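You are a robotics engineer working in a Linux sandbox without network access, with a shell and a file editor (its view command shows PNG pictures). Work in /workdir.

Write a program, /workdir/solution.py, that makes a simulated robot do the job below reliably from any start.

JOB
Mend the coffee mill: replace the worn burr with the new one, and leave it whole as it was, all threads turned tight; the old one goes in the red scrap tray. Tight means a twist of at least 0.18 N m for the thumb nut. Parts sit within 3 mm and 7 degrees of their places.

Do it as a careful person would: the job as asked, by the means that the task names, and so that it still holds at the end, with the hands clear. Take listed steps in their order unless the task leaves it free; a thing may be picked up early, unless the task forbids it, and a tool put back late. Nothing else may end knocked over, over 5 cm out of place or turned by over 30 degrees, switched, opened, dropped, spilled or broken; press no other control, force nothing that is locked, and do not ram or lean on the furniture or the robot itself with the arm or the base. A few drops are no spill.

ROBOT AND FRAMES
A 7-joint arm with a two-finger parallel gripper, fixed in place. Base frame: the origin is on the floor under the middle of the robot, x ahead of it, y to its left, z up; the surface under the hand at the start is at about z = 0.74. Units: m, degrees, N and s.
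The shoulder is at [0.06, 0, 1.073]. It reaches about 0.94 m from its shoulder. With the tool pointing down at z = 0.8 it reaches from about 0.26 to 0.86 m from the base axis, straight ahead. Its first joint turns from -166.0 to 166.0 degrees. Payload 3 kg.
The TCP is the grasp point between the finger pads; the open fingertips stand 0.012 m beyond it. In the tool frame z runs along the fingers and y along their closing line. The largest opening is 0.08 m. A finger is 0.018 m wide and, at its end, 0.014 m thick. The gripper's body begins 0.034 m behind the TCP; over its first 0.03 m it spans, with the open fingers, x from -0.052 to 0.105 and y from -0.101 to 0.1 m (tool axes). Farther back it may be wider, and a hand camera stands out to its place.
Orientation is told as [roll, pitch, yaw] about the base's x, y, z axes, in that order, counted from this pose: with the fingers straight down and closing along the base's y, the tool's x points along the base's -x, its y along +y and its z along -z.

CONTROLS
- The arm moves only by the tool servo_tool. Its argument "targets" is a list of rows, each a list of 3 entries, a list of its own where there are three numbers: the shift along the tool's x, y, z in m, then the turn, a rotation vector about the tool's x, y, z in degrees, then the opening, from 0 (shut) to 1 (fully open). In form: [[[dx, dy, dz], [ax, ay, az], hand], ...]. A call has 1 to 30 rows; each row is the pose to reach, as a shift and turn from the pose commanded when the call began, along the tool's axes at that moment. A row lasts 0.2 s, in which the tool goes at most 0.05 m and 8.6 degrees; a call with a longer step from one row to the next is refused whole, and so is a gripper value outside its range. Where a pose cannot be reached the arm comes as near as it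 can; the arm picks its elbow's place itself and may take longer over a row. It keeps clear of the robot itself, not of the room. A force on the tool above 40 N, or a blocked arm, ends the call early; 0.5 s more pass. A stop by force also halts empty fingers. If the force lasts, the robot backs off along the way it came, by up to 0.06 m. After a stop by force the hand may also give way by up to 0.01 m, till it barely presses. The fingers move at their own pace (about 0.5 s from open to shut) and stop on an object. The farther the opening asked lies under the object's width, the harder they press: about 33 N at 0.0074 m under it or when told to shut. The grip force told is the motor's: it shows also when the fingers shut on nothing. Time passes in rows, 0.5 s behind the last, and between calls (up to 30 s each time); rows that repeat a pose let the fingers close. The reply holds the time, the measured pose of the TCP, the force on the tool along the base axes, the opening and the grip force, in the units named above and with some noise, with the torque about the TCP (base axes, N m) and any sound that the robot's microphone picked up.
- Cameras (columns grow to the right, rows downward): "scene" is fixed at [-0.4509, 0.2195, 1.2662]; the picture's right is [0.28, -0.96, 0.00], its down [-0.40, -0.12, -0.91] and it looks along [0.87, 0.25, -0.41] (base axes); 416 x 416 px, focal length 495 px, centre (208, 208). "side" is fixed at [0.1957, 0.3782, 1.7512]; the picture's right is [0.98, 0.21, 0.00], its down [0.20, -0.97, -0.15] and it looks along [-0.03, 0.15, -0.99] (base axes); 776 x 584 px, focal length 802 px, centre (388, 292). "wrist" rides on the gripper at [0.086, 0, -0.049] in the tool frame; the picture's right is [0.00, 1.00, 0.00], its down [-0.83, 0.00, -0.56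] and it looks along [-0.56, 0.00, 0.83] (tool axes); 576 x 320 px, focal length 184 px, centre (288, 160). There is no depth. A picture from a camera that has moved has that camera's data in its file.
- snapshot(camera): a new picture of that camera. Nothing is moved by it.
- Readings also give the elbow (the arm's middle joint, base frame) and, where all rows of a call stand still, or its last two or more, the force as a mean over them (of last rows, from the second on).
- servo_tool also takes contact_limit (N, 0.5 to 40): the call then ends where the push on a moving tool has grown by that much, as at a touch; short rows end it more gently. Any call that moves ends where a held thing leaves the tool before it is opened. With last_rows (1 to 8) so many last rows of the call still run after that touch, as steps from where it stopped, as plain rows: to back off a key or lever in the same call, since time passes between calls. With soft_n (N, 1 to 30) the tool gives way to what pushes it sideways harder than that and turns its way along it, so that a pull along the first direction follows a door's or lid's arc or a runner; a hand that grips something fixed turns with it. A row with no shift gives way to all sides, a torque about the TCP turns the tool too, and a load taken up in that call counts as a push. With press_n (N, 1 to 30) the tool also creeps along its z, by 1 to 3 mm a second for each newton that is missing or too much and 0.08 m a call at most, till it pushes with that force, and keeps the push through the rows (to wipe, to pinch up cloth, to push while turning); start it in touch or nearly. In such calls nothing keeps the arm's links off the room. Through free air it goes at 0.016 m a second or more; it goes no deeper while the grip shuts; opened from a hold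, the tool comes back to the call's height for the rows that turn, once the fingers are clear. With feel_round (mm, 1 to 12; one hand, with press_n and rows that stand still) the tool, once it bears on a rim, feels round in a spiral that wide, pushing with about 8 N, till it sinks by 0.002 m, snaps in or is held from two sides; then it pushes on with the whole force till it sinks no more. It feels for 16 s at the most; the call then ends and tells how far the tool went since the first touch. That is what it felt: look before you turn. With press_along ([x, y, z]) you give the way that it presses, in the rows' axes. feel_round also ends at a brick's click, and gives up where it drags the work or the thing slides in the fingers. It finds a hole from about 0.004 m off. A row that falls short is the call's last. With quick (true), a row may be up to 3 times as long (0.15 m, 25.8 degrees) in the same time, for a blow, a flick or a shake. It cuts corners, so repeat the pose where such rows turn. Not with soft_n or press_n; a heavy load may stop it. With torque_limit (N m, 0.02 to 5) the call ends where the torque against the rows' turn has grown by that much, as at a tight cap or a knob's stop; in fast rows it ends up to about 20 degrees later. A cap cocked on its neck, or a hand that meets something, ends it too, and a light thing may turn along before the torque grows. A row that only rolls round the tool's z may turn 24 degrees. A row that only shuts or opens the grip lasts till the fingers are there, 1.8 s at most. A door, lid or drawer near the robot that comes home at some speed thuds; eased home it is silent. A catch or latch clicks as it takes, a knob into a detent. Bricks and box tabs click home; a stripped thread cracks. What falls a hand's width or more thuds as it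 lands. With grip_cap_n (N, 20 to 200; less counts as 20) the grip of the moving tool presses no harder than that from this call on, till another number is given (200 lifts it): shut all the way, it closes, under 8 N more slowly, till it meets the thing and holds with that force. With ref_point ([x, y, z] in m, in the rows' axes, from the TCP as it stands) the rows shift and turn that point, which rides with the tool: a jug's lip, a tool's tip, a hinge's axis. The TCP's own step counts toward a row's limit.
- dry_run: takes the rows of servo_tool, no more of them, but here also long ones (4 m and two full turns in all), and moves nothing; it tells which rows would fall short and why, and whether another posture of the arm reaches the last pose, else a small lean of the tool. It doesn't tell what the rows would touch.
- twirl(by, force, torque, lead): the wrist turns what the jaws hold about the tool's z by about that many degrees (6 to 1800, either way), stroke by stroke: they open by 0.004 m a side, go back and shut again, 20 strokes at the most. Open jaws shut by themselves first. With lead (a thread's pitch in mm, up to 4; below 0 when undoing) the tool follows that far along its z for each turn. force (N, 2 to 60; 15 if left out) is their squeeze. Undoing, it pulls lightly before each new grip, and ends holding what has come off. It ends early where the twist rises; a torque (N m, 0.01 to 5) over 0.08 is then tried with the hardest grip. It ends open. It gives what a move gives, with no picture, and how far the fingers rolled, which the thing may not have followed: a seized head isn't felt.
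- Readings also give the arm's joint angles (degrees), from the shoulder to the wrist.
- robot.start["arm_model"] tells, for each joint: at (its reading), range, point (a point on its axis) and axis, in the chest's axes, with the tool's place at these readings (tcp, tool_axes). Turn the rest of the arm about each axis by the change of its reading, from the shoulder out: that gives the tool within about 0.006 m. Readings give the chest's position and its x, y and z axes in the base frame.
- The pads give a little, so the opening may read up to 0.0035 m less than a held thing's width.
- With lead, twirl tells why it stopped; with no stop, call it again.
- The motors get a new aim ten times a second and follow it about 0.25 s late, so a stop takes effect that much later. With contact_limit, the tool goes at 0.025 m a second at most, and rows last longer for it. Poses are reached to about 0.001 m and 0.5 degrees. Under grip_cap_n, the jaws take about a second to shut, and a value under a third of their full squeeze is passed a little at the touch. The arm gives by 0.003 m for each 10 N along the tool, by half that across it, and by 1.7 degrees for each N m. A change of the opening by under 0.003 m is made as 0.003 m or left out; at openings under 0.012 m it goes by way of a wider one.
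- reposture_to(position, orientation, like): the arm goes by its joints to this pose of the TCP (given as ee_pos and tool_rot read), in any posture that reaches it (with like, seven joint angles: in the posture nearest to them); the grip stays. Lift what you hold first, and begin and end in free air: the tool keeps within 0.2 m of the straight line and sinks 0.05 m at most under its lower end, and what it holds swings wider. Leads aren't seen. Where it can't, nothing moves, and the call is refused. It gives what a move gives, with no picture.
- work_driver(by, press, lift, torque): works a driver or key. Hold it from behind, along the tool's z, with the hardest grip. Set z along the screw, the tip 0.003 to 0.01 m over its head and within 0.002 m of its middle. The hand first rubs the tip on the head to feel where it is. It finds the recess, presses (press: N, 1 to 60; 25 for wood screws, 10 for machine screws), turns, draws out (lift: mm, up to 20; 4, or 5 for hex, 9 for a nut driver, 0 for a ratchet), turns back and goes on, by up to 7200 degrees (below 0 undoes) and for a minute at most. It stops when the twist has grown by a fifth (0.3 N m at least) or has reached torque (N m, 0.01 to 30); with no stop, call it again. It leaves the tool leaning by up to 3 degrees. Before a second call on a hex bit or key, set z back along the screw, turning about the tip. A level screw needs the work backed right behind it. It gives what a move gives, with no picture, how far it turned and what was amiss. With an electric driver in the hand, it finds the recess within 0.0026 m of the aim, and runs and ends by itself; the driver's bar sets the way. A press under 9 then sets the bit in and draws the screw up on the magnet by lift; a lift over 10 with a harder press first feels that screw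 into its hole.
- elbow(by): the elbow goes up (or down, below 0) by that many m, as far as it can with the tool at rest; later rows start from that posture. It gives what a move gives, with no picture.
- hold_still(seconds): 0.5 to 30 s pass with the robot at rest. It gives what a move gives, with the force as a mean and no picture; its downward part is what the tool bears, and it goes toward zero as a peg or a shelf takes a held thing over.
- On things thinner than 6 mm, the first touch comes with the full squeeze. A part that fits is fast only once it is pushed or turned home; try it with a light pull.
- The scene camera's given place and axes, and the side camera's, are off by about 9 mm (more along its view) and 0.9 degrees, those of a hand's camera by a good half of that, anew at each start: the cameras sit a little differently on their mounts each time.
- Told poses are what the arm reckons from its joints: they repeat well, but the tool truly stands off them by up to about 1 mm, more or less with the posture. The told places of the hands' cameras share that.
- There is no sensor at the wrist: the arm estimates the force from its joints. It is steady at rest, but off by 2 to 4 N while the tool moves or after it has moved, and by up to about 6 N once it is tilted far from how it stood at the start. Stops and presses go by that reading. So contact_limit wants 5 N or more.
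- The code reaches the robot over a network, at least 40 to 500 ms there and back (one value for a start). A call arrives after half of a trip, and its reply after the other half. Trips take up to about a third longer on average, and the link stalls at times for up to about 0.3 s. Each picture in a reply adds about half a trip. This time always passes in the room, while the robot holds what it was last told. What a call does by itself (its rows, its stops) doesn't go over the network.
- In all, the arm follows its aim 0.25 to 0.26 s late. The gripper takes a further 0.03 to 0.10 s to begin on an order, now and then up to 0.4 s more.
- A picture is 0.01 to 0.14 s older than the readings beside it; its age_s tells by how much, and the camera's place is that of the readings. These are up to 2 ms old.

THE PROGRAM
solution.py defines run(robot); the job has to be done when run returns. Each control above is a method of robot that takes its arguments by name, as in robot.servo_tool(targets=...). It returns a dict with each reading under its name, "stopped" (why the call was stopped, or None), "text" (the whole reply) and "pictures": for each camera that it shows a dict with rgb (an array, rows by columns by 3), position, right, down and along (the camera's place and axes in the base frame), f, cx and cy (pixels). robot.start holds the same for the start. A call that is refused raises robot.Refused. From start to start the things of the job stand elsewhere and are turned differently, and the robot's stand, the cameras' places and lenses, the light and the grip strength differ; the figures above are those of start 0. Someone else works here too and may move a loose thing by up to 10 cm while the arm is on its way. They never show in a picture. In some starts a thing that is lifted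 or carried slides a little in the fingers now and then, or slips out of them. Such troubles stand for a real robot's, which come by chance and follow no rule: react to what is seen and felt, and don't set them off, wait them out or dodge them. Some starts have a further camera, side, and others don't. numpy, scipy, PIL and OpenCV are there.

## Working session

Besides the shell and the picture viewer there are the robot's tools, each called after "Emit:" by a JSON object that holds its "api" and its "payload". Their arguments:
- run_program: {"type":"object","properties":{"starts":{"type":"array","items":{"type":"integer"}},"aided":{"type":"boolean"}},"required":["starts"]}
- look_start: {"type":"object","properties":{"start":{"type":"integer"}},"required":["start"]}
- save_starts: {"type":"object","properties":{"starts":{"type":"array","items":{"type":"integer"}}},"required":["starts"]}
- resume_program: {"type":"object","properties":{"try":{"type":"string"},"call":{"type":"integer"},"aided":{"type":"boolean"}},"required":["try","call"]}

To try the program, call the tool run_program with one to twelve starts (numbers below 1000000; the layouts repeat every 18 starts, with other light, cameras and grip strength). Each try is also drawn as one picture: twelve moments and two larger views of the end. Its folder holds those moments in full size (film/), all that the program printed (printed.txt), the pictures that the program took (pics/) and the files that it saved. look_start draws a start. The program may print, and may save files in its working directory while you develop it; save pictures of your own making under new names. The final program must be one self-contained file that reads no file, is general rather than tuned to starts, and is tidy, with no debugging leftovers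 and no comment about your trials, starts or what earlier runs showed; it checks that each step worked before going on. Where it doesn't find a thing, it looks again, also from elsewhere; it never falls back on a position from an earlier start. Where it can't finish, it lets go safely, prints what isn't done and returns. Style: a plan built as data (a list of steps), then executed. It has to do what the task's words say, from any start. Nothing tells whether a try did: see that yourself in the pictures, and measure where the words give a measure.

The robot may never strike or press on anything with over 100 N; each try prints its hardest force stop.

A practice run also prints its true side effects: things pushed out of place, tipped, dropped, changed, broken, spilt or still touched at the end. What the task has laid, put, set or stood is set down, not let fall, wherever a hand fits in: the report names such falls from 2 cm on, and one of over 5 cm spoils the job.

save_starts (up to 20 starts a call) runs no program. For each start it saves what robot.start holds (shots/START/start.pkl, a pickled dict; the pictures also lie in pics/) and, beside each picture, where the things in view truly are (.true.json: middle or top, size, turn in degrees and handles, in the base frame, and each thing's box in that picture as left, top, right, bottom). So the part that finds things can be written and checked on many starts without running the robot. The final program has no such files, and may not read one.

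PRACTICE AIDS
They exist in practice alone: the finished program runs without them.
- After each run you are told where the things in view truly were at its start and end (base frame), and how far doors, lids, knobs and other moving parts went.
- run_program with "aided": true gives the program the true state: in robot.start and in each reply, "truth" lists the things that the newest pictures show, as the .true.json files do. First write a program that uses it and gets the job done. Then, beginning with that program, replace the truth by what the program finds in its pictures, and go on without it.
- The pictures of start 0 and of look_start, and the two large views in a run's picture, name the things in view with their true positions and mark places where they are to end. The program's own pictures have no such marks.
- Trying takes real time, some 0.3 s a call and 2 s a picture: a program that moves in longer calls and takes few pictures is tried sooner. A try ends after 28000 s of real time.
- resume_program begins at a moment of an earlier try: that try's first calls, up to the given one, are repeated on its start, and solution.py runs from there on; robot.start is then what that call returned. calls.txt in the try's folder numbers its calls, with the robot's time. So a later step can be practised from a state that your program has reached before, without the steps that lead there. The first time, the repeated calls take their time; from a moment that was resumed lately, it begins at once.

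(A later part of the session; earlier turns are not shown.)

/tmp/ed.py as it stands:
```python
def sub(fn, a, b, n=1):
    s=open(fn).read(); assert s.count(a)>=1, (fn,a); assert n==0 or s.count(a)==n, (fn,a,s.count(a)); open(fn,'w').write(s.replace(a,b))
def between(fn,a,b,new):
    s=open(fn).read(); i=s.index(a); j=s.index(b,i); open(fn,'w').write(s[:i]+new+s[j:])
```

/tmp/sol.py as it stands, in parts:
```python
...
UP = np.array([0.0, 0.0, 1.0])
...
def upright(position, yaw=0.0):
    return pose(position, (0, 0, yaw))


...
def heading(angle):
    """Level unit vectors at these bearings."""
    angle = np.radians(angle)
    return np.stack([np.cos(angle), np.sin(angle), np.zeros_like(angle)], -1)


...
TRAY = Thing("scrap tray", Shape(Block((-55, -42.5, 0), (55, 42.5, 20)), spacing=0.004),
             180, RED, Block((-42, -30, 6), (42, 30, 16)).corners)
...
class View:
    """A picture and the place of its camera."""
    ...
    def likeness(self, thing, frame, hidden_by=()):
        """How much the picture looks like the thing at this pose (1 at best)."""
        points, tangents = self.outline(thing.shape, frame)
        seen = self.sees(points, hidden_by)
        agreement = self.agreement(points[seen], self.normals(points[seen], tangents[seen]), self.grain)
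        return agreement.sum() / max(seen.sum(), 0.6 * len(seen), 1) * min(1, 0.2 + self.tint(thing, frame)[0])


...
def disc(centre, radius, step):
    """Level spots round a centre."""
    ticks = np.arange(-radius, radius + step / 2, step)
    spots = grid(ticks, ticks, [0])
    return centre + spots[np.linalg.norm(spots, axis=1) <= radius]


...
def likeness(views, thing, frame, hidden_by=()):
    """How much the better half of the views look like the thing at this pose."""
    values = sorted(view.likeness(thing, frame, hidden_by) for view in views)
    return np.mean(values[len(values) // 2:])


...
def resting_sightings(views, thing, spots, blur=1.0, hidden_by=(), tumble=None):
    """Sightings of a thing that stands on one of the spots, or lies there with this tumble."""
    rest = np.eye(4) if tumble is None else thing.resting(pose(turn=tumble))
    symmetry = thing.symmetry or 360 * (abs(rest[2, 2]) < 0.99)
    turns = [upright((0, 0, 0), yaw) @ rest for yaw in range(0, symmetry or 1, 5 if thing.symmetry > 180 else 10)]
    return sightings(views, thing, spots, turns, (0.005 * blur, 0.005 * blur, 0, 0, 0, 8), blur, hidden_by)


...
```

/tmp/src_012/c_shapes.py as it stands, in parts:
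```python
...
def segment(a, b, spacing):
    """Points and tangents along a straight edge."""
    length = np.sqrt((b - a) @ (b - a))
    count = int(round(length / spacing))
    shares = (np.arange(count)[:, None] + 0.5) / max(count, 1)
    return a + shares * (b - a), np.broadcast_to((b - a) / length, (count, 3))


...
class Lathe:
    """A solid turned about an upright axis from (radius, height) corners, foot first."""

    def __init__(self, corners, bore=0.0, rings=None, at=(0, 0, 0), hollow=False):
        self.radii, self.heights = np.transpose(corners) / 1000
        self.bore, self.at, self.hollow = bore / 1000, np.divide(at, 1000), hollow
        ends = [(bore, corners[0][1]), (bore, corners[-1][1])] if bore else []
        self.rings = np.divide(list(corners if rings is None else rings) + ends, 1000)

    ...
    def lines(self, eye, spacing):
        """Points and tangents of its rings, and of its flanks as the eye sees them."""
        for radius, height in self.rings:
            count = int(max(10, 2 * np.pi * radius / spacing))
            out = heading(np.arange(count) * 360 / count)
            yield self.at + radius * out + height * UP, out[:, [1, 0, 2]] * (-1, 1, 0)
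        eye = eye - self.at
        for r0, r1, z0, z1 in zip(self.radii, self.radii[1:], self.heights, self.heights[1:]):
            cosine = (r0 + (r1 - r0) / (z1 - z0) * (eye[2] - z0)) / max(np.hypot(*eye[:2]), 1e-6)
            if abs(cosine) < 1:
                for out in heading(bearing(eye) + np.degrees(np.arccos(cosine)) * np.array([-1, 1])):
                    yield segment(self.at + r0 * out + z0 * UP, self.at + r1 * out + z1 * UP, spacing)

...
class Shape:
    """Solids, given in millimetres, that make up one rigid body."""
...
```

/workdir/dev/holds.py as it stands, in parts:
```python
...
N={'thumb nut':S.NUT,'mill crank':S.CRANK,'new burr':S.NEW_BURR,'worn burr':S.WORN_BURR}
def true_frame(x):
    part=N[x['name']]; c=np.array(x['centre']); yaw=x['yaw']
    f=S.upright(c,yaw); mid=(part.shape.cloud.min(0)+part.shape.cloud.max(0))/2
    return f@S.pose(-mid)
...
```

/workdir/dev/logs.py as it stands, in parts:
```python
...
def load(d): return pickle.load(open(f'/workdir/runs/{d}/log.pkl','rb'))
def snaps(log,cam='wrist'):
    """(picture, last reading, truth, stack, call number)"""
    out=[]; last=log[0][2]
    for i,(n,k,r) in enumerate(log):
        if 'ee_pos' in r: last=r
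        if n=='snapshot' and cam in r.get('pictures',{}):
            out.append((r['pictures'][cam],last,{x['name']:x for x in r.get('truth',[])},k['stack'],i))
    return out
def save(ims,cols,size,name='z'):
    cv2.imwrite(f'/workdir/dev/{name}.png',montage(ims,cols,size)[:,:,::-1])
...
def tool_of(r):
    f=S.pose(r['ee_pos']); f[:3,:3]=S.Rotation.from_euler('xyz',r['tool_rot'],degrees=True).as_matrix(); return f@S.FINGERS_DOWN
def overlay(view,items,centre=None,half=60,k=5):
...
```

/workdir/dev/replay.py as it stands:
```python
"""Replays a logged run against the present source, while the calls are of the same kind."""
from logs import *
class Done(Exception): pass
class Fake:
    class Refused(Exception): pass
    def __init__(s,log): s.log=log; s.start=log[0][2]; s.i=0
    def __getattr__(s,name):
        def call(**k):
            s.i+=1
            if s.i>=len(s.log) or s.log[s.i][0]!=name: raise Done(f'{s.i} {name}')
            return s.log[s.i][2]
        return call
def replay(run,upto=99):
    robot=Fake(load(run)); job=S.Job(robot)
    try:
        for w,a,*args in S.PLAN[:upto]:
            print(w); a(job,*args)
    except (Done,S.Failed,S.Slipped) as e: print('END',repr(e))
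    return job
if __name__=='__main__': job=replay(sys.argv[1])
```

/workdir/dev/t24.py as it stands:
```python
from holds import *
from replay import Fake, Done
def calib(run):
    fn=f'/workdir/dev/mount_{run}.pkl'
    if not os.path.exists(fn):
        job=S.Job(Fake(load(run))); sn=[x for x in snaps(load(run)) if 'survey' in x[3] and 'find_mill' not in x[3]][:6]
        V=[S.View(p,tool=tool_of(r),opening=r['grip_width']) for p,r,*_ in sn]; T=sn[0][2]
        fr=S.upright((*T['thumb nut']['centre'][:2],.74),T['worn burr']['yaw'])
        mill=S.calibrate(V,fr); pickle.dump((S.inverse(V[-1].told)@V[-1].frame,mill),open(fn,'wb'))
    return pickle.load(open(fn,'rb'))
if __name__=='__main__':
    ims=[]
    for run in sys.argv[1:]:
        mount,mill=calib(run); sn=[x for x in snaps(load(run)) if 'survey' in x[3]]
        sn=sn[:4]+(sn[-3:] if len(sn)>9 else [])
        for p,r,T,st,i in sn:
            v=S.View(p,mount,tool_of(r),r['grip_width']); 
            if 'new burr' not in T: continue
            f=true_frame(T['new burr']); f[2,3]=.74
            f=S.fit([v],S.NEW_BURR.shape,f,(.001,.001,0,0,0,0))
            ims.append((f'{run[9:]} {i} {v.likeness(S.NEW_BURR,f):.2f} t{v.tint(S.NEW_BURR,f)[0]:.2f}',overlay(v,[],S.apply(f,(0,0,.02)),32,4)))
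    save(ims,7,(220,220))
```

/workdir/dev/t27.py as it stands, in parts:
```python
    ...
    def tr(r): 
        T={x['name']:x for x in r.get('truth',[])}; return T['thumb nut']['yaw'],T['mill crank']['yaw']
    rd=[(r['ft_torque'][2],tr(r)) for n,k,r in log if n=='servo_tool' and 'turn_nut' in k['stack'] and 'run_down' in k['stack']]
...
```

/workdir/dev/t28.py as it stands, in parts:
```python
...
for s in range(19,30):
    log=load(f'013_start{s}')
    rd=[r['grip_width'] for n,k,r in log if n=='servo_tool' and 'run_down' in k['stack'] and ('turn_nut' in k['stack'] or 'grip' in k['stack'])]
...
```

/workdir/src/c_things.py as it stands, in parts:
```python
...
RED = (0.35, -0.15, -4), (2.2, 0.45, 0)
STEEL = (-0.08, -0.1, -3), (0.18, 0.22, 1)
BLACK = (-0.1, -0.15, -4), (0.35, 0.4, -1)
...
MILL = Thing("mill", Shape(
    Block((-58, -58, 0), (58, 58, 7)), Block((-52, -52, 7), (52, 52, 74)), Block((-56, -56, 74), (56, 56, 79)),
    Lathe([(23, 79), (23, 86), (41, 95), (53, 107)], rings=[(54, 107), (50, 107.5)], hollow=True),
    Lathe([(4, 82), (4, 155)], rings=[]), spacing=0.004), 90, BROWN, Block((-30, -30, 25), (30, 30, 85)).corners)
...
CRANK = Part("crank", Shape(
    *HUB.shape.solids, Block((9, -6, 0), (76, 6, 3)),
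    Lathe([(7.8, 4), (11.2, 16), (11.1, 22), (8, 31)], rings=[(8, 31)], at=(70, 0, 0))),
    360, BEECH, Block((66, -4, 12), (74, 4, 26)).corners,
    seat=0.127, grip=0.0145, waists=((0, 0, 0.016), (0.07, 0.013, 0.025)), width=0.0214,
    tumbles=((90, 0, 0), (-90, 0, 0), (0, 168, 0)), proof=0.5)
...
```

```bash
cd /workdir/dev; cat > t29.py <<'EOF'
from t24 import *
ims=[]
def show(run,pred,name,half=60,n=9):
    mount,mill=calib(run); k=0
    for p,r,T,st,i in snaps(load(run)):
        if pred(st) and k<n and name in T:
            k+=1
            v=S.View(p,mount,tool_of(r),r['grip_width']); x=T[name]; f=true_frame(x)
            ims.append((f'{run[9:]} {i} t{x["tilt"]} {v.likeness(N[name],f):.2f}',overlay(v,[(N[name].shape,f)],x['centre'],half,3)))
show('013_start23',lambda st:'see_hold' in st and 'put_on' in st,'new burr',n=2)
show('013_start28',lambda st:'reach_for' in st and 'see_on_spindle' not in st,'new burr',n=1)
show('013_start24',lambda st:'reach_for' in st and 'see_on_spindle' not in st,'new burr',n=2)
show('013_start27',lambda st:'reach_for' in st and 'see_on_spindle' not in st,'new burr',n=1)
show('013_start26',lambda st:'reach_for' in st and 'see_on_spindle' not in st,'new burr',n=1)
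run='013_start22'; mount,mill=calib(run)
for p,r,T,st,i in [x for x in snaps(load(run)) if 'scrap' in x[3] and 'see_hold' in x[3]][:2]+[x for x in snaps(load(run)) if 'check_scrap' in x[3]]:
    v=S.View(p,mount,tool_of(r),r['grip_width']); x=T['scrap']; f=S.upright((*x['top'][:2],.74),x['yaw'])
    ims.append((f'{i} {v.likeness(S.TRAY,f):.2f}',overlay(v,[(S.TRAY.shape,f)],x['top'],110,2)))
save(ims,4,(380,380))
EOF
python t29.py
```

```text
(no output)
```

View /workdir/dev/z.png

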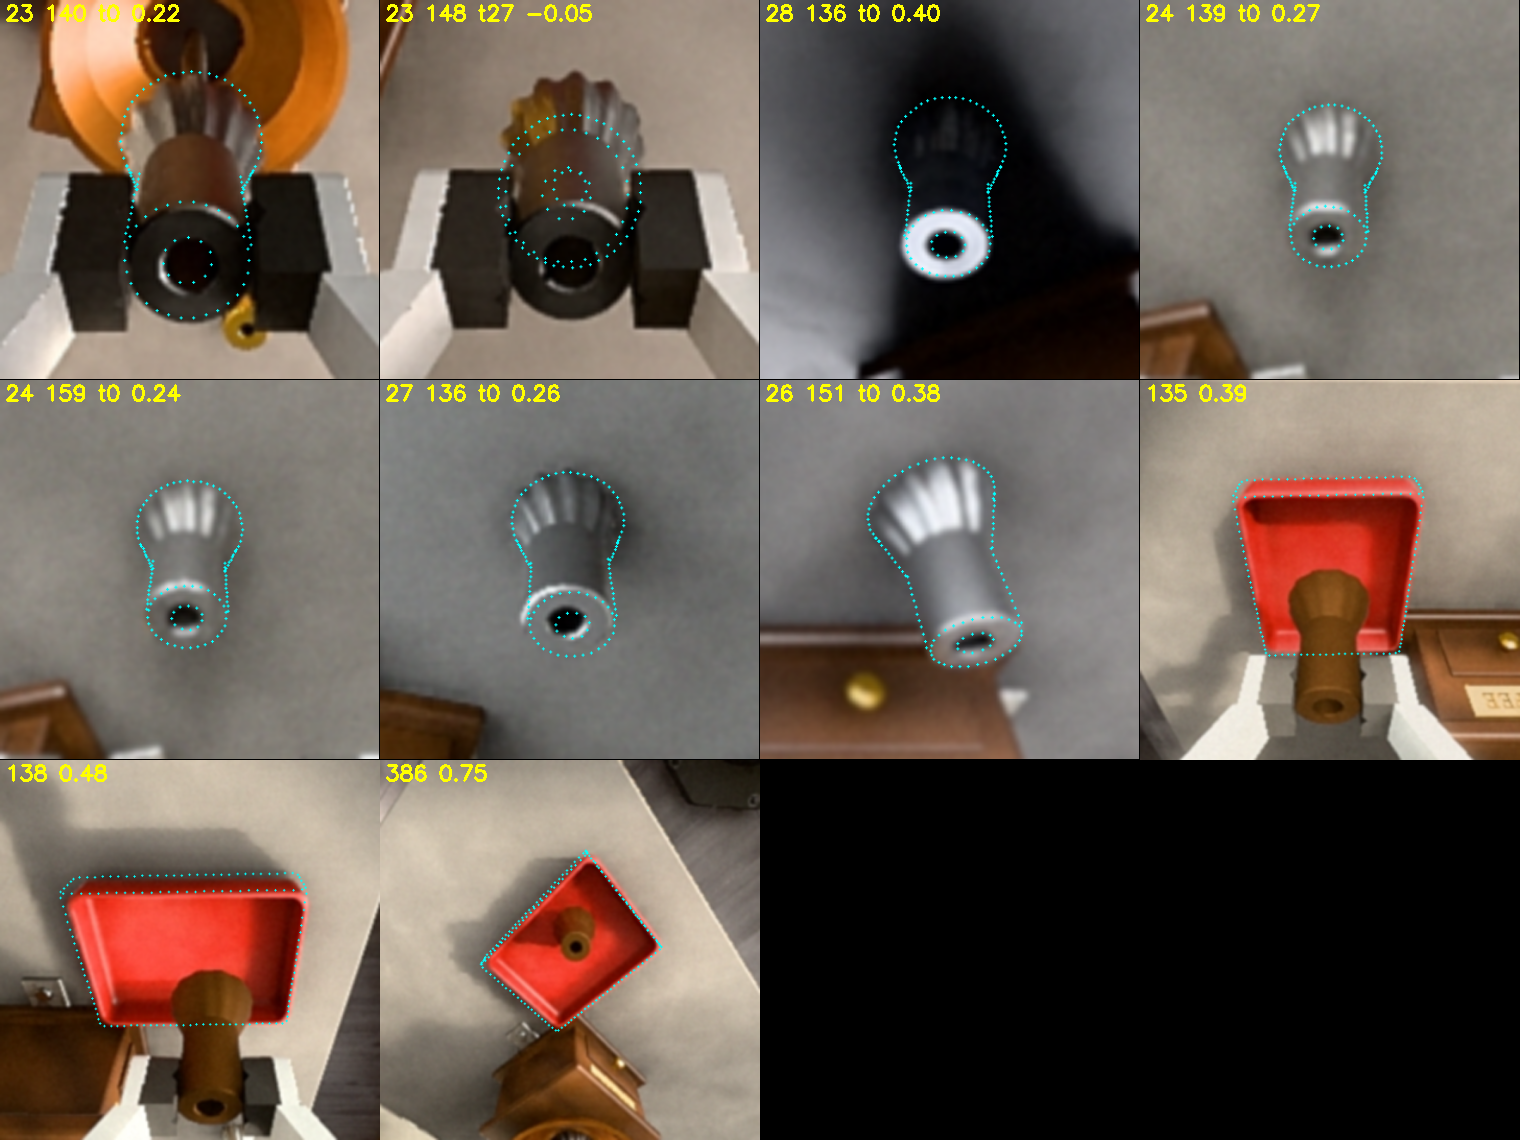

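```bash
cd /workdir; python - <<'EOF'
import sys; sys.path.insert(0,'/tmp')
from ed import *
# flutes
sub('src/c_shapes.py','at=(0, 0, 0), hollow=False):','at=(0, 0, 0), hollow=False, flutes=0):')
sub('src/c_shapes.py','self.bore, self.at, self.hollow = bore / 1000, np.divide(at, 1000), hollow','self.bore, self.at, self.hollow, self.flutes = bore / 1000, np.divide(at, 1000), hollow, flutes')
sub('src/c_shapes.py','''        """Points and tangents of its rings, and of its flanks as the eye sees them."""
''','''        """Points and tangents of its rings, of the flutes at its foot, and of its flanks as the eye sees them."""
''')
sub('src/c_shapes.py','''        eye = eye - self.at
''','''        for out in heading(np.linspace(0, 360, self.flutes, endpoint=False)):
            yield segment(*(self.at + np.outer(self.radii[:2], out) + np.outer(self.heights[:2], UP)), 2 * spacing)
        eye = eye - self.at
''')
sub('src/c_things.py','STEEL = (-0.08, -0.1, -3)','STEEL = (-0.08, -0.1, -4)')
EOF
cd dev; cat > t25.py <<'EOF'
from t24 import *
import time
data=[]
for s in range(18,30):
    run=f'013_start{s}'; mount,mill=calib(run); al=snaps(load(run)); sn=[x for x in al if 'survey' in x[3]][:4]; T={}
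    for x in sn: T.update(x[2])
    hov=[x for x in al if 'reach_for' in x[3] and 'see_on_spindle' not in x[3] and 'put_on' in x[3]][:1]
    data.append((sn,hov,mount,mill,T))
C=[(16.3, 0), (10.4, 19.5), (10.1, 20), (10.1, 44.4), (9.6, 45)]
R=[(16.3, 0), (9.6, 45)]
var={'now':(R,0),'fl12':(R,12),'fl12b':(R+[(3.8,45)],12),'fl20b':(R+[(3.8,45)],20)}
for name in sys.argv[1:]:
    rings,fl=var[name]; thing=S.replace(S.NEW_BURR,shape=S.Shape(S.Lathe(C,3.8,rings,flutes=fl))); outs=[[],[]]
    for sn,hov,mount,mill,T in data:
      for out,grp in zip(outs,(sn,hov)):
        V=[S.View(p,mount,tool_of(r),r['grip_width']) for p,r,*_ in grp]
        hid=[(S.MILL.shape,mill)]+[(S.CRANK.shape,S.upright(mill[:3,3]+(0,0,.127),T['mill crank']['yaw']))]*(grp is sn)
        true=np.array((T if grp is sn else grp[0][2])['new burr']['centre'])
        f=S.resting_sightings(V,thing,S.disc(mill[:3,3],.33,.003) if grp is sn else S.disc(np.r_[true[:2],.74],.12,.0015),1,hid)
        d=[np.linalg.norm(x[:2,3]-true[:2]) for a,x in f]
        out.append('%.2f/%.2f/%.1f'%(max([a for (a,x),e in zip(f,d) if e<.005],default=0),max([a for (a,x),e in zip(f,d) if e>.03],default=0),min(d[0]*1e3,9)))
    for o in outs: print(name.ljust(6),*[x.replace('0.','.') for x in o],flush=True)
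EOF
python -c "
from t24 import *
for s in range(18,30): calib(f'013_start{s}')"
(OMP_NUM_THREADS=1 python t25.py now fl12 > /tmp/a.txt & OMP_NUM_THREADS=1 python t25.py fl12b fl20b > /tmp/b.txt; wait); cat /tmp/a.txt /tmp/b.txt
```

```text
now    .43/.24/1.0 .45/.26/.4 .53/.26/1.3 .46/.25/.8 .63/.29/2.9 .53/.28/1.2 .50/.23/.4 .41/.28/1.5 .67/.25/1.3 .62/.20/2.6 .50/.25/.6 .48/.24/.1
now    .46/.12/1.2 .53/.21/2.2 .74/.20/1.2 .65/.26/.1 .55/.25/1.9 .49/.19/1.3 .34/.29/2.1 .74/.17/.8 .38/.17/.7 .41/.28/2.9 .50/.27/.9 .76/.25/1.0
fl12   .40/.28/1.1 .38/.22/.6 .48/.23/1.5 .43/.23/.9 .60/.27/2.8 .48/.25/1.3 .44/.25/.5 .35/.18/1.6 .45/.21/1.1 .54/.20/2.7 .40/.18/.7 .40/.23/.2
fl12   .45/.10/1.1 .46/.17/2.4 .68/.21/1.2 .58/.28/.0 .51/.24/2.1 .45/.24/1.1 .35/.15/2.1 .65/.13/.8 .39/.17/.5 .38/.20/3.0 .43/.25/.9 .72/.21/1.0
fl12b  .42/.27/1.1 .37/.21/.4 .46/.22/1.5 .44/.22/.8 .61/.26/2.7 .51/.19/1.2 .45/.23/.4 .34/.14/1.6 .46/.19/1.0 .56/.20/2.7 .42/.17/.8 .39/.21/.3
fl12b  .45/.09/1.0 .47/.17/2.3 .69/.22/1.2 .60/.29/.1 .52/.23/2.4 .45/.23/1.2 .38/.16/2.1 .67/.16/.8 .40/.16/.6 .41/.23/2.8 .45/.24/.9 .73/.22/1.0
fl20b  .36/.31/1.0 .33/.21/.3 .43/.22/1.4 .40/.21/.7 .55/.26/2.7 .42/.25/1.0 .41/.24/.4 .30/.17/1.3 .42/.18/1.0 .48/.21/2.7 .37/.19/.7 .34/.27/.3
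fl20b  .37/.08/1.2 .44/.17/2.2 .62/.22/1.2 .56/.29/.1 .47/.20/2.4 .40/.22/1.2 .34/.15/2.2 .61/.13/.8 .34/.15/.7 .38/.20/2.8 .43/.24/.9 .63/.21/1.0
```

```bash
cd /workdir; python - <<'EOF'
import sys; sys.path.insert(0,'/tmp')
from ed import *
sub('src/c_shapes.py','at=(0, 0, 0), hollow=False, flutes=0):','at=(0, 0, 0), hollow=False):')
sub('src/c_shapes.py','self.bore, self.at, self.hollow, self.flutes = bore / 1000, np.divide(at, 1000), hollow, flutes','self.bore, self.at, self.hollow = bore / 1000, np.divide(at, 1000), hollow')
sub('src/c_shapes.py','of its rings, of the flutes at its foot, and of','of its rings, and of')
between('src/c_shapes.py','        for out in heading(np.linspace(0, 360, self.flutes','        eye = eye - self.at','')
EOF
cd dev; cat > t30.py <<'EOF'
"""groups of examine views with the truth"""
from t24 import *
def groups(run,key='examine'):
    sn=snaps(load(run)); out=[]
    for x in sn:
        inner=[s for s in x[3] if s in ('examine','scan')]
        if inner and inner[0]==key:
            if out and len(out[-1])<3 and x[4]-out[-1][-1][4]<5: out[-1].append(x)
            else: out.append([x])
    return out
def views(run,g):
    mount,mill=calib(run); return [S.View(p,mount,tool_of(r),r['grip_width']) for p,r,*_ in g]
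if __name__=='__main__':
    for run in ('013_start18','013_start20'):
        for g in groups(run):
            T=g[-1][2]; c=np.mean([x[1]['ee_pos'] for x in g],0); x=T.get('mill crank')
            if x and np.linalg.norm(c[:2]-x['centre'][:2])<.06: print(run,g[0][4],len(g),np.round(c,3),x['centre'],x['tilt'],x['yaw'])
    print(T['mill crank'])
    P=S.CRANK.shape.cloud; com=np.array([.019,0,.007])
    from scipy.spatial import ConvexHull
    H=ConvexHull(P); seen=[]
    for eq,tri in zip(H.equations,H.simplices):
        n=eq[:3]; h=-(n@com+eq[3]); q=com+h*n
        A=P[tri]; w=np.linalg.lstsq(np.vstack([A.T,np.ones(3)]),np.r_[q,1],rcond=None)[0]
        if (w>=0).all(): print('up',np.round(-n,2),'tilt %.0f h %.1f'%(np.degrees(np.arccos(-n[2])),h*1e3))
EOF
python t30.py
```

```text
013_start18 174 3 [0.096 0.481 0.855] [0.13, 0.467, 0.757] 125 -26.0
013_start18 224 3 [0.093 0.479 0.855] [0.13, 0.467, 0.757] 125 -26.0
013_start18 250 3 [0.331 0.673 0.85 ] [0.355, 0.7, 0.753] 72 36.0
013_start20 251 3 [0.364 0.59  0.871] [0.392, 0.597, 0.753] 72 38.0
013_start20 302 3 [0.364 0.589 0.872] [0.392, 0.597, 0.753] 72 38.0
013_start20 328 3 [0.3   0.659 0.85 ] [0.318, 0.693, 0.753] 72 89.0
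013_start20 344 3 [0.309 0.657 0.851] [0.318, 0.693, 0.753] 72 89.0
013_start20 370 3 [0.31  0.661 0.852] [0.318, 0.693, 0.753] 72 89.0
013_start20 403 3 [0.31  0.656 0.851] [0.318, 0.693, 0.753] 72 89.0
013_start20 421 3 [0.309 0.657 0.851] [0.318, 0.693, 0.753] 72 89.0
013_start20 505 3 [0.311 0.658 0.852] [0.318, 0.693, 0.753] 72 89.0
013_start20 528 3 [0.305 0.662 0.845] [0.332, 0.687, 0.755] 0 29.0
{'name': 'mill crank', 'centre': [0.332, 0.687, 0.755], 'size': [0.092, 0.022, 0.031], 'yaw': 29.0, 'tilt': 0, 'foot_top_z': [0.74, 0.771]}
up [-0.05 -0.96  0.27] tilt 74 h 11.0
up [0.01 1.   0.  ] tilt 90 h 10.7
up [-0.05  0.96  0.27] tilt 74 h 11.0
up [ 0.2  -0.   -0.98] tilt 168 h 14.8
up [ 0.01 -1.   -0.  ] tilt 90 h 10.7
up [ 1.  0. -0.] tilt 90 h 29.4
up [0. 0. 1.] tilt 0 h 7.0
```

```bash
cd /workdir; wc -l src/*.py; cat src/a_head.py src/b_arm.py
```

```text
  103 src/a_head.py
  175 src/b_arm.py
  135 src/c_shapes.py
   81 src/c_things.py
  260 src/d_vision.py
  133 src/e_bench.py
  182 src/f_sight.py
  404 src/g_job.py
 1473 total
"""Replace the burr of a hand coffee mill.

The hand camera finds the mill, the tray and the parts by fitting their outlines to its
pictures.  Every grasp is chosen for reach and clearance, and every step of PLAN checks
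its own result.  Lengths are in metres, angles in degrees, poses are 4 x 4 matrices.
"""
from contextlib import suppress
from dataclasses import dataclass, replace
from functools import partial

import cv2
import numpy as np
from scipy.spatial.transform import Rotation

UP = np.array([0.0, 0.0, 1.0])


class Failed(Exception):
    """A step cannot be finished."""


class Slipped(Exception):
    """The held part has left the fingers."""


# ---------------------------------------------------------------------------- geometry

def pose(position=(0, 0, 0), turn=(0, 0, 0)):
    """The pose with this position and this rotation vector."""
    result = np.eye(4)
    result[:3, :3] = cv2.Rodrigues(np.radians(np.asarray(turn, float)))[0]
    result[:3, 3] = position
    return result


def upright(position, yaw=0.0):
    return pose(position, (0, 0, yaw))


FINGERS_DOWN = pose(turn=(0, 180, 0))


def tool_pose(position, yaw, lean=0.0):
    """The tool pointing down; a positive lean about its closing line lifts the camera."""
    return upright(position, yaw) @ FINGERS_DOWN @ pose(turn=(0, lean, 0))


def raised(frame, by):
    return pose(UP * by) @ frame


def at_height(frame, z):
    return raised(frame, z - frame[2, 3])


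def inverse(frame):
    return np.linalg.inv(frame)


def apply(frame, points):
    return np.asarray(points) @ frame[:3, :3].T + frame[:3, 3]


def turn_of(frame):
    return Rotation.from_matrix(frame[:3, :3]).as_rotvec(degrees=True)


def bearing(vector):
    return np.degrees(np.arctan2(vector[1], vector[0]))


def heading(angle):
    """Level unit vectors at these bearings."""
    angle = np.radians(angle)
    return np.stack([np.cos(angle), np.sin(angle), np.zeros_like(angle)], -1)


def wrap(angle):
    return (angle + 180.0) % 360.0 - 180.0


def tilt_of(frame):
    return np.degrees(np.arccos(np.clip(frame[2, 2], -1, 1)))


def apart(a, b):
    """The level distance between two poses."""
    return np.linalg.norm(a[:2, 3] - b[:2, 3])


def grid(*ranges):
    """All combinations of the given values, one to a row."""
    return np.stack(np.meshgrid(*ranges, indexing="ij"), -1).reshape(-1, len(ranges))


def box_distance(points, low, high):
    outside = np.maximum(np.subtract(low, points), np.subtract(points, high))
    return np.linalg.norm(np.maximum(outside, 0), axis=-1) + np.minimum(outside.max(-1), 0)


def box_corners(low, high):
    return grid(*zip(low, high))


# ----------------------------------------------------------------------------- the arm

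REACH = 0.95
FULL_OPENING = 0.08
FINGERTIP = 0.012
HAND_BOXES = (((-0.031, -0.103, -0.125), (0.031, 0.103, -0.035)),      # body
              ((-0.053, -0.020, -0.075), (-0.030, 0.020, -0.034)),     # block on its back
              ((0.030, -0.020, -0.095), (0.115, 0.020, -0.036)),       # camera
              ((-0.045, -0.095, -0.165), (0.045, 0.045, -0.105)))      # flange


def finger_boxes(opening):
    half = opening / 2
    boxes = []
    for near, far, thick in ((-0.010, FINGERTIP, 0.016), (-0.036, -0.010, 0.028)):
        boxes.append(((-0.011, half, near), (0.011, half + thick, far)))
        boxes.append(((-0.011, -half - thick, near), (0.011, -half, far)))
    return tuple(boxes)


class Kinematics:
    """The arm's joints, and its links as capsules."""

    def __init__(self, start):
        model = start["arm_model"]
        chest = pose(start["chest position"])
        chest[:3, :3] = np.transpose(start["chest axes"])
        self.zero = np.array(model["at"])
        self.low, self.high = np.transpose(model["range"])
        self.points = apply(chest, model["point"])
        self.axes = np.array(model["axis"]) @ chest[:3, :3].T
        tool = pose(model["tcp"])
        tool[:3, :3] = Rotation.from_matrix(np.transpose(model["tool_axes"])).as_matrix()
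        self.tool = chest @ tool
        self.shoulder = self.points[1]
        self.roll_middle = (self.low[6] + self.high[6]) / 2
        elbow, wrist = self.points[3], self.points[5]
        hinge, forearm, side, down = self.axes[3:]
        head = self.points[6] + down * ((wrist - self.points[6]) @ down)
        self.capsules = ((2, self.shoulder, elbow, 0.075),
                         (3, elbow - 0.05 * hinge, elbow + 0.05 * hinge, 0.07),
                         (3, elbow, wrist - 0.2 * forearm, 0.075),
                         (4, wrist - 0.2 * forearm, wrist + 0.085 * side, 0.058),
                         (5, wrist, head, 0.065),
                         (5, head - 0.04 * down, head + 0.05 * down, 0.052))

    def links(self, joints):
        frames, frame = [], np.eye(4)
        for point, axis, angle in zip(self.points, self.axes, joints - self.zero):
            step = pose(turn=axis * angle)
            step[:3, 3] = point - step[:3, :3] @ point
            frame = frame @ step
            frames.append(frame)
        return np.array(frames)

    def forward(self, joints):
        return self.links(joints)[-1] @ self.tool

    def solve(self, target, seed):
        """Joints that reach the target with the seed's third joint, or None."""
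        joints, free = np.array(seed, float), [0, 1, 3, 4, 5, 6]
        for _ in range(30):
            links = self.links(joints)
            tool = links[-1] @ self.tool
            error = np.r_[target[:3, 3] - tool[:3, 3], 0.3 * np.radians(turn_of(target @ inverse(tool)))]
            if np.linalg.norm(error) < 2e-4:
                inside = np.all(joints > self.low + 8) and np.all(joints < self.high - 8)
                return joints if inside and joints[3] > 42 else None
            axes = np.einsum("nij,nj->ni", links[:, :3, :3], self.axes)
            points = np.einsum("nij,nj->ni", links[:, :3, :3], self.points) + links[:, :3, 3]
            jacobian = np.c_[np.cross(axes, tool[:3, 3] - points), 0.3 * axes][free]
            step = np.degrees(np.linalg.solve(jacobian @ jacobian.T + 1e-4 * np.eye(6), jacobian @ error))
            joints[free] += step * min(1, 25 / np.abs(step).max())
        return None

    def posture(self, target, swing=0.0):
        """Joints for the target with the elbow up and swung sideways by about that much."""
        azimuth = bearing(target[:3, 3] - self.shoulder)
        roll = wrap(azimuth - bearing(target[:3, 1]) + 90 - self.roll_middle) + self.roll_middle
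        return self.solve(target, [azimuth - swing / 2, 20, swing, 100, 0, 60, roll])

    def link_clearance(self, joints, cloud):
        links, nearest = self.links(joints), np.inf
        for link, a, b, radius in self.capsules:
            a, b = apply(links[link], [a, b])
            along = np.clip((cloud - a) @ (b - a) / np.sum((b - a) ** 2), 0, 1)
            nearest = min(nearest, np.linalg.norm(cloud - a - along[:, None] * (b - a), axis=1).min() - radius)
        return nearest


def clearance(tool, boxes, cloud):
    """The least distance from boxes that ride with the tool to the points of a cloud."""
    local = apply(inverse(tool), cloud)
    local = local[np.sum(local ** 2, 1) < 0.25 ** 2]
    return min(box_distance(local, *box).min(initial=0.1) for box in boxes)


class Arm:
    """The robot's controls in terms of poses in the base frame."""

    def __init__(self, robot):
        self.robot = robot
        self.kinematics = Kinematics(robot.start)
        self.reading = robot.start
        self.aim = self.tool
        self.opening = min(self.width, FULL_OPENING)
        self.holding = False

    @property
    def tool(self):
        frame = pose(self.reading["ee_pos"])
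        frame[:3, :3] = Rotation.from_euler("xyz", self.reading["tool_rot"], degrees=True).as_matrix()
        return frame @ FINGERS_DOWN

    @property
    def joints(self):
        return np.array(self.reading["joint angles"])

    @property
    def width(self):
        return self.reading["grip_width"]

    @property
    def twist(self):
        """The torque about the upright that acts on the tool."""
        return self.reading["ft_torque"][2]

    def _note(self, reply, aim):
        """Takes in a reply, and tells whether the call ran to its end."""
        self.reading = reply
        astray = np.linalg.norm(aim[:3, 3] - self.tool[:3, 3]) > 0.003
        self.aim = self.tool if reply["stopped"] or astray else aim
        if self.holding and (self.width < 0.004 or "left the tool" in (reply["stopped"] or "")):
            self.holding = False
            raise Slipped
        return not reply["stopped"]

    def rows(self, rows, **options):
        """Runs rows of (shift, turn, opening), given in the tool's axes."""
        targets = [[np.asarray(shift, float).tolist(), np.asarray(turn, float).tolist(), opening / FULL_OPENING]
                   for shift, turn, opening in rows]
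        self.opening = rows[-1][2]
        return self._note(self.robot.servo_tool(targets=targets, **options), self.aim @ pose(*rows[-1][:2]))

    def line(self, target, step=0.025, **options):
        """Moves straight to the target; False if something stopped the tool on the way."""
        change = inverse(self.aim) @ target
        shift, turn = change[:3, 3], turn_of(change)
        count = int(np.clip(np.ceil(max(np.linalg.norm(shift) / step, np.linalg.norm(turn) / 7)), 1, 29))
        shares = np.minimum(np.arange(1, count + 2) / count, 1)
        return self.rows([(shift * share, turn * share, self.opening) for share in shares], **options)

    def roll(self, angle, rise=0.0):
        """Turns the upright tool about its axis, anticlockwise as seen from above."""
        count = int(np.ceil(abs(angle) / 20))
        shares = np.minimum(np.arange(1, count + 2) / count, 1)
        return self.rows([(-UP * rise * share, -UP * angle * share, self.opening) for share in shares])

    def feel_down(self, radius):
        """Presses the load down, and feels round in a spiral till it sinks."""
        self.rows([((0, 0, 0), (0, 0, 0), self.opening)] * 10, press_n=8, feel_round=radius * 1000,
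                  press_along=(-UP @ self.aim[:3, :3]).tolist())

    def swing(self, target, joints):
        """Goes by the joints to the target, in the given posture."""
        angles = Rotation.from_matrix((target @ FINGERS_DOWN)[:3, :3]).as_euler("xyz", degrees=True)
        reply = self.robot.reposture_to(position=target[:3, 3].tolist(), orientation=angles.tolist(),
                                        like=joints.tolist())
        return self._note(reply, target)

    def set_fingers(self, opening, **options):
        self.holding = False
        self.rows([((0, 0, 0), (0, 0, 0), opening)] * 2, **options)
```

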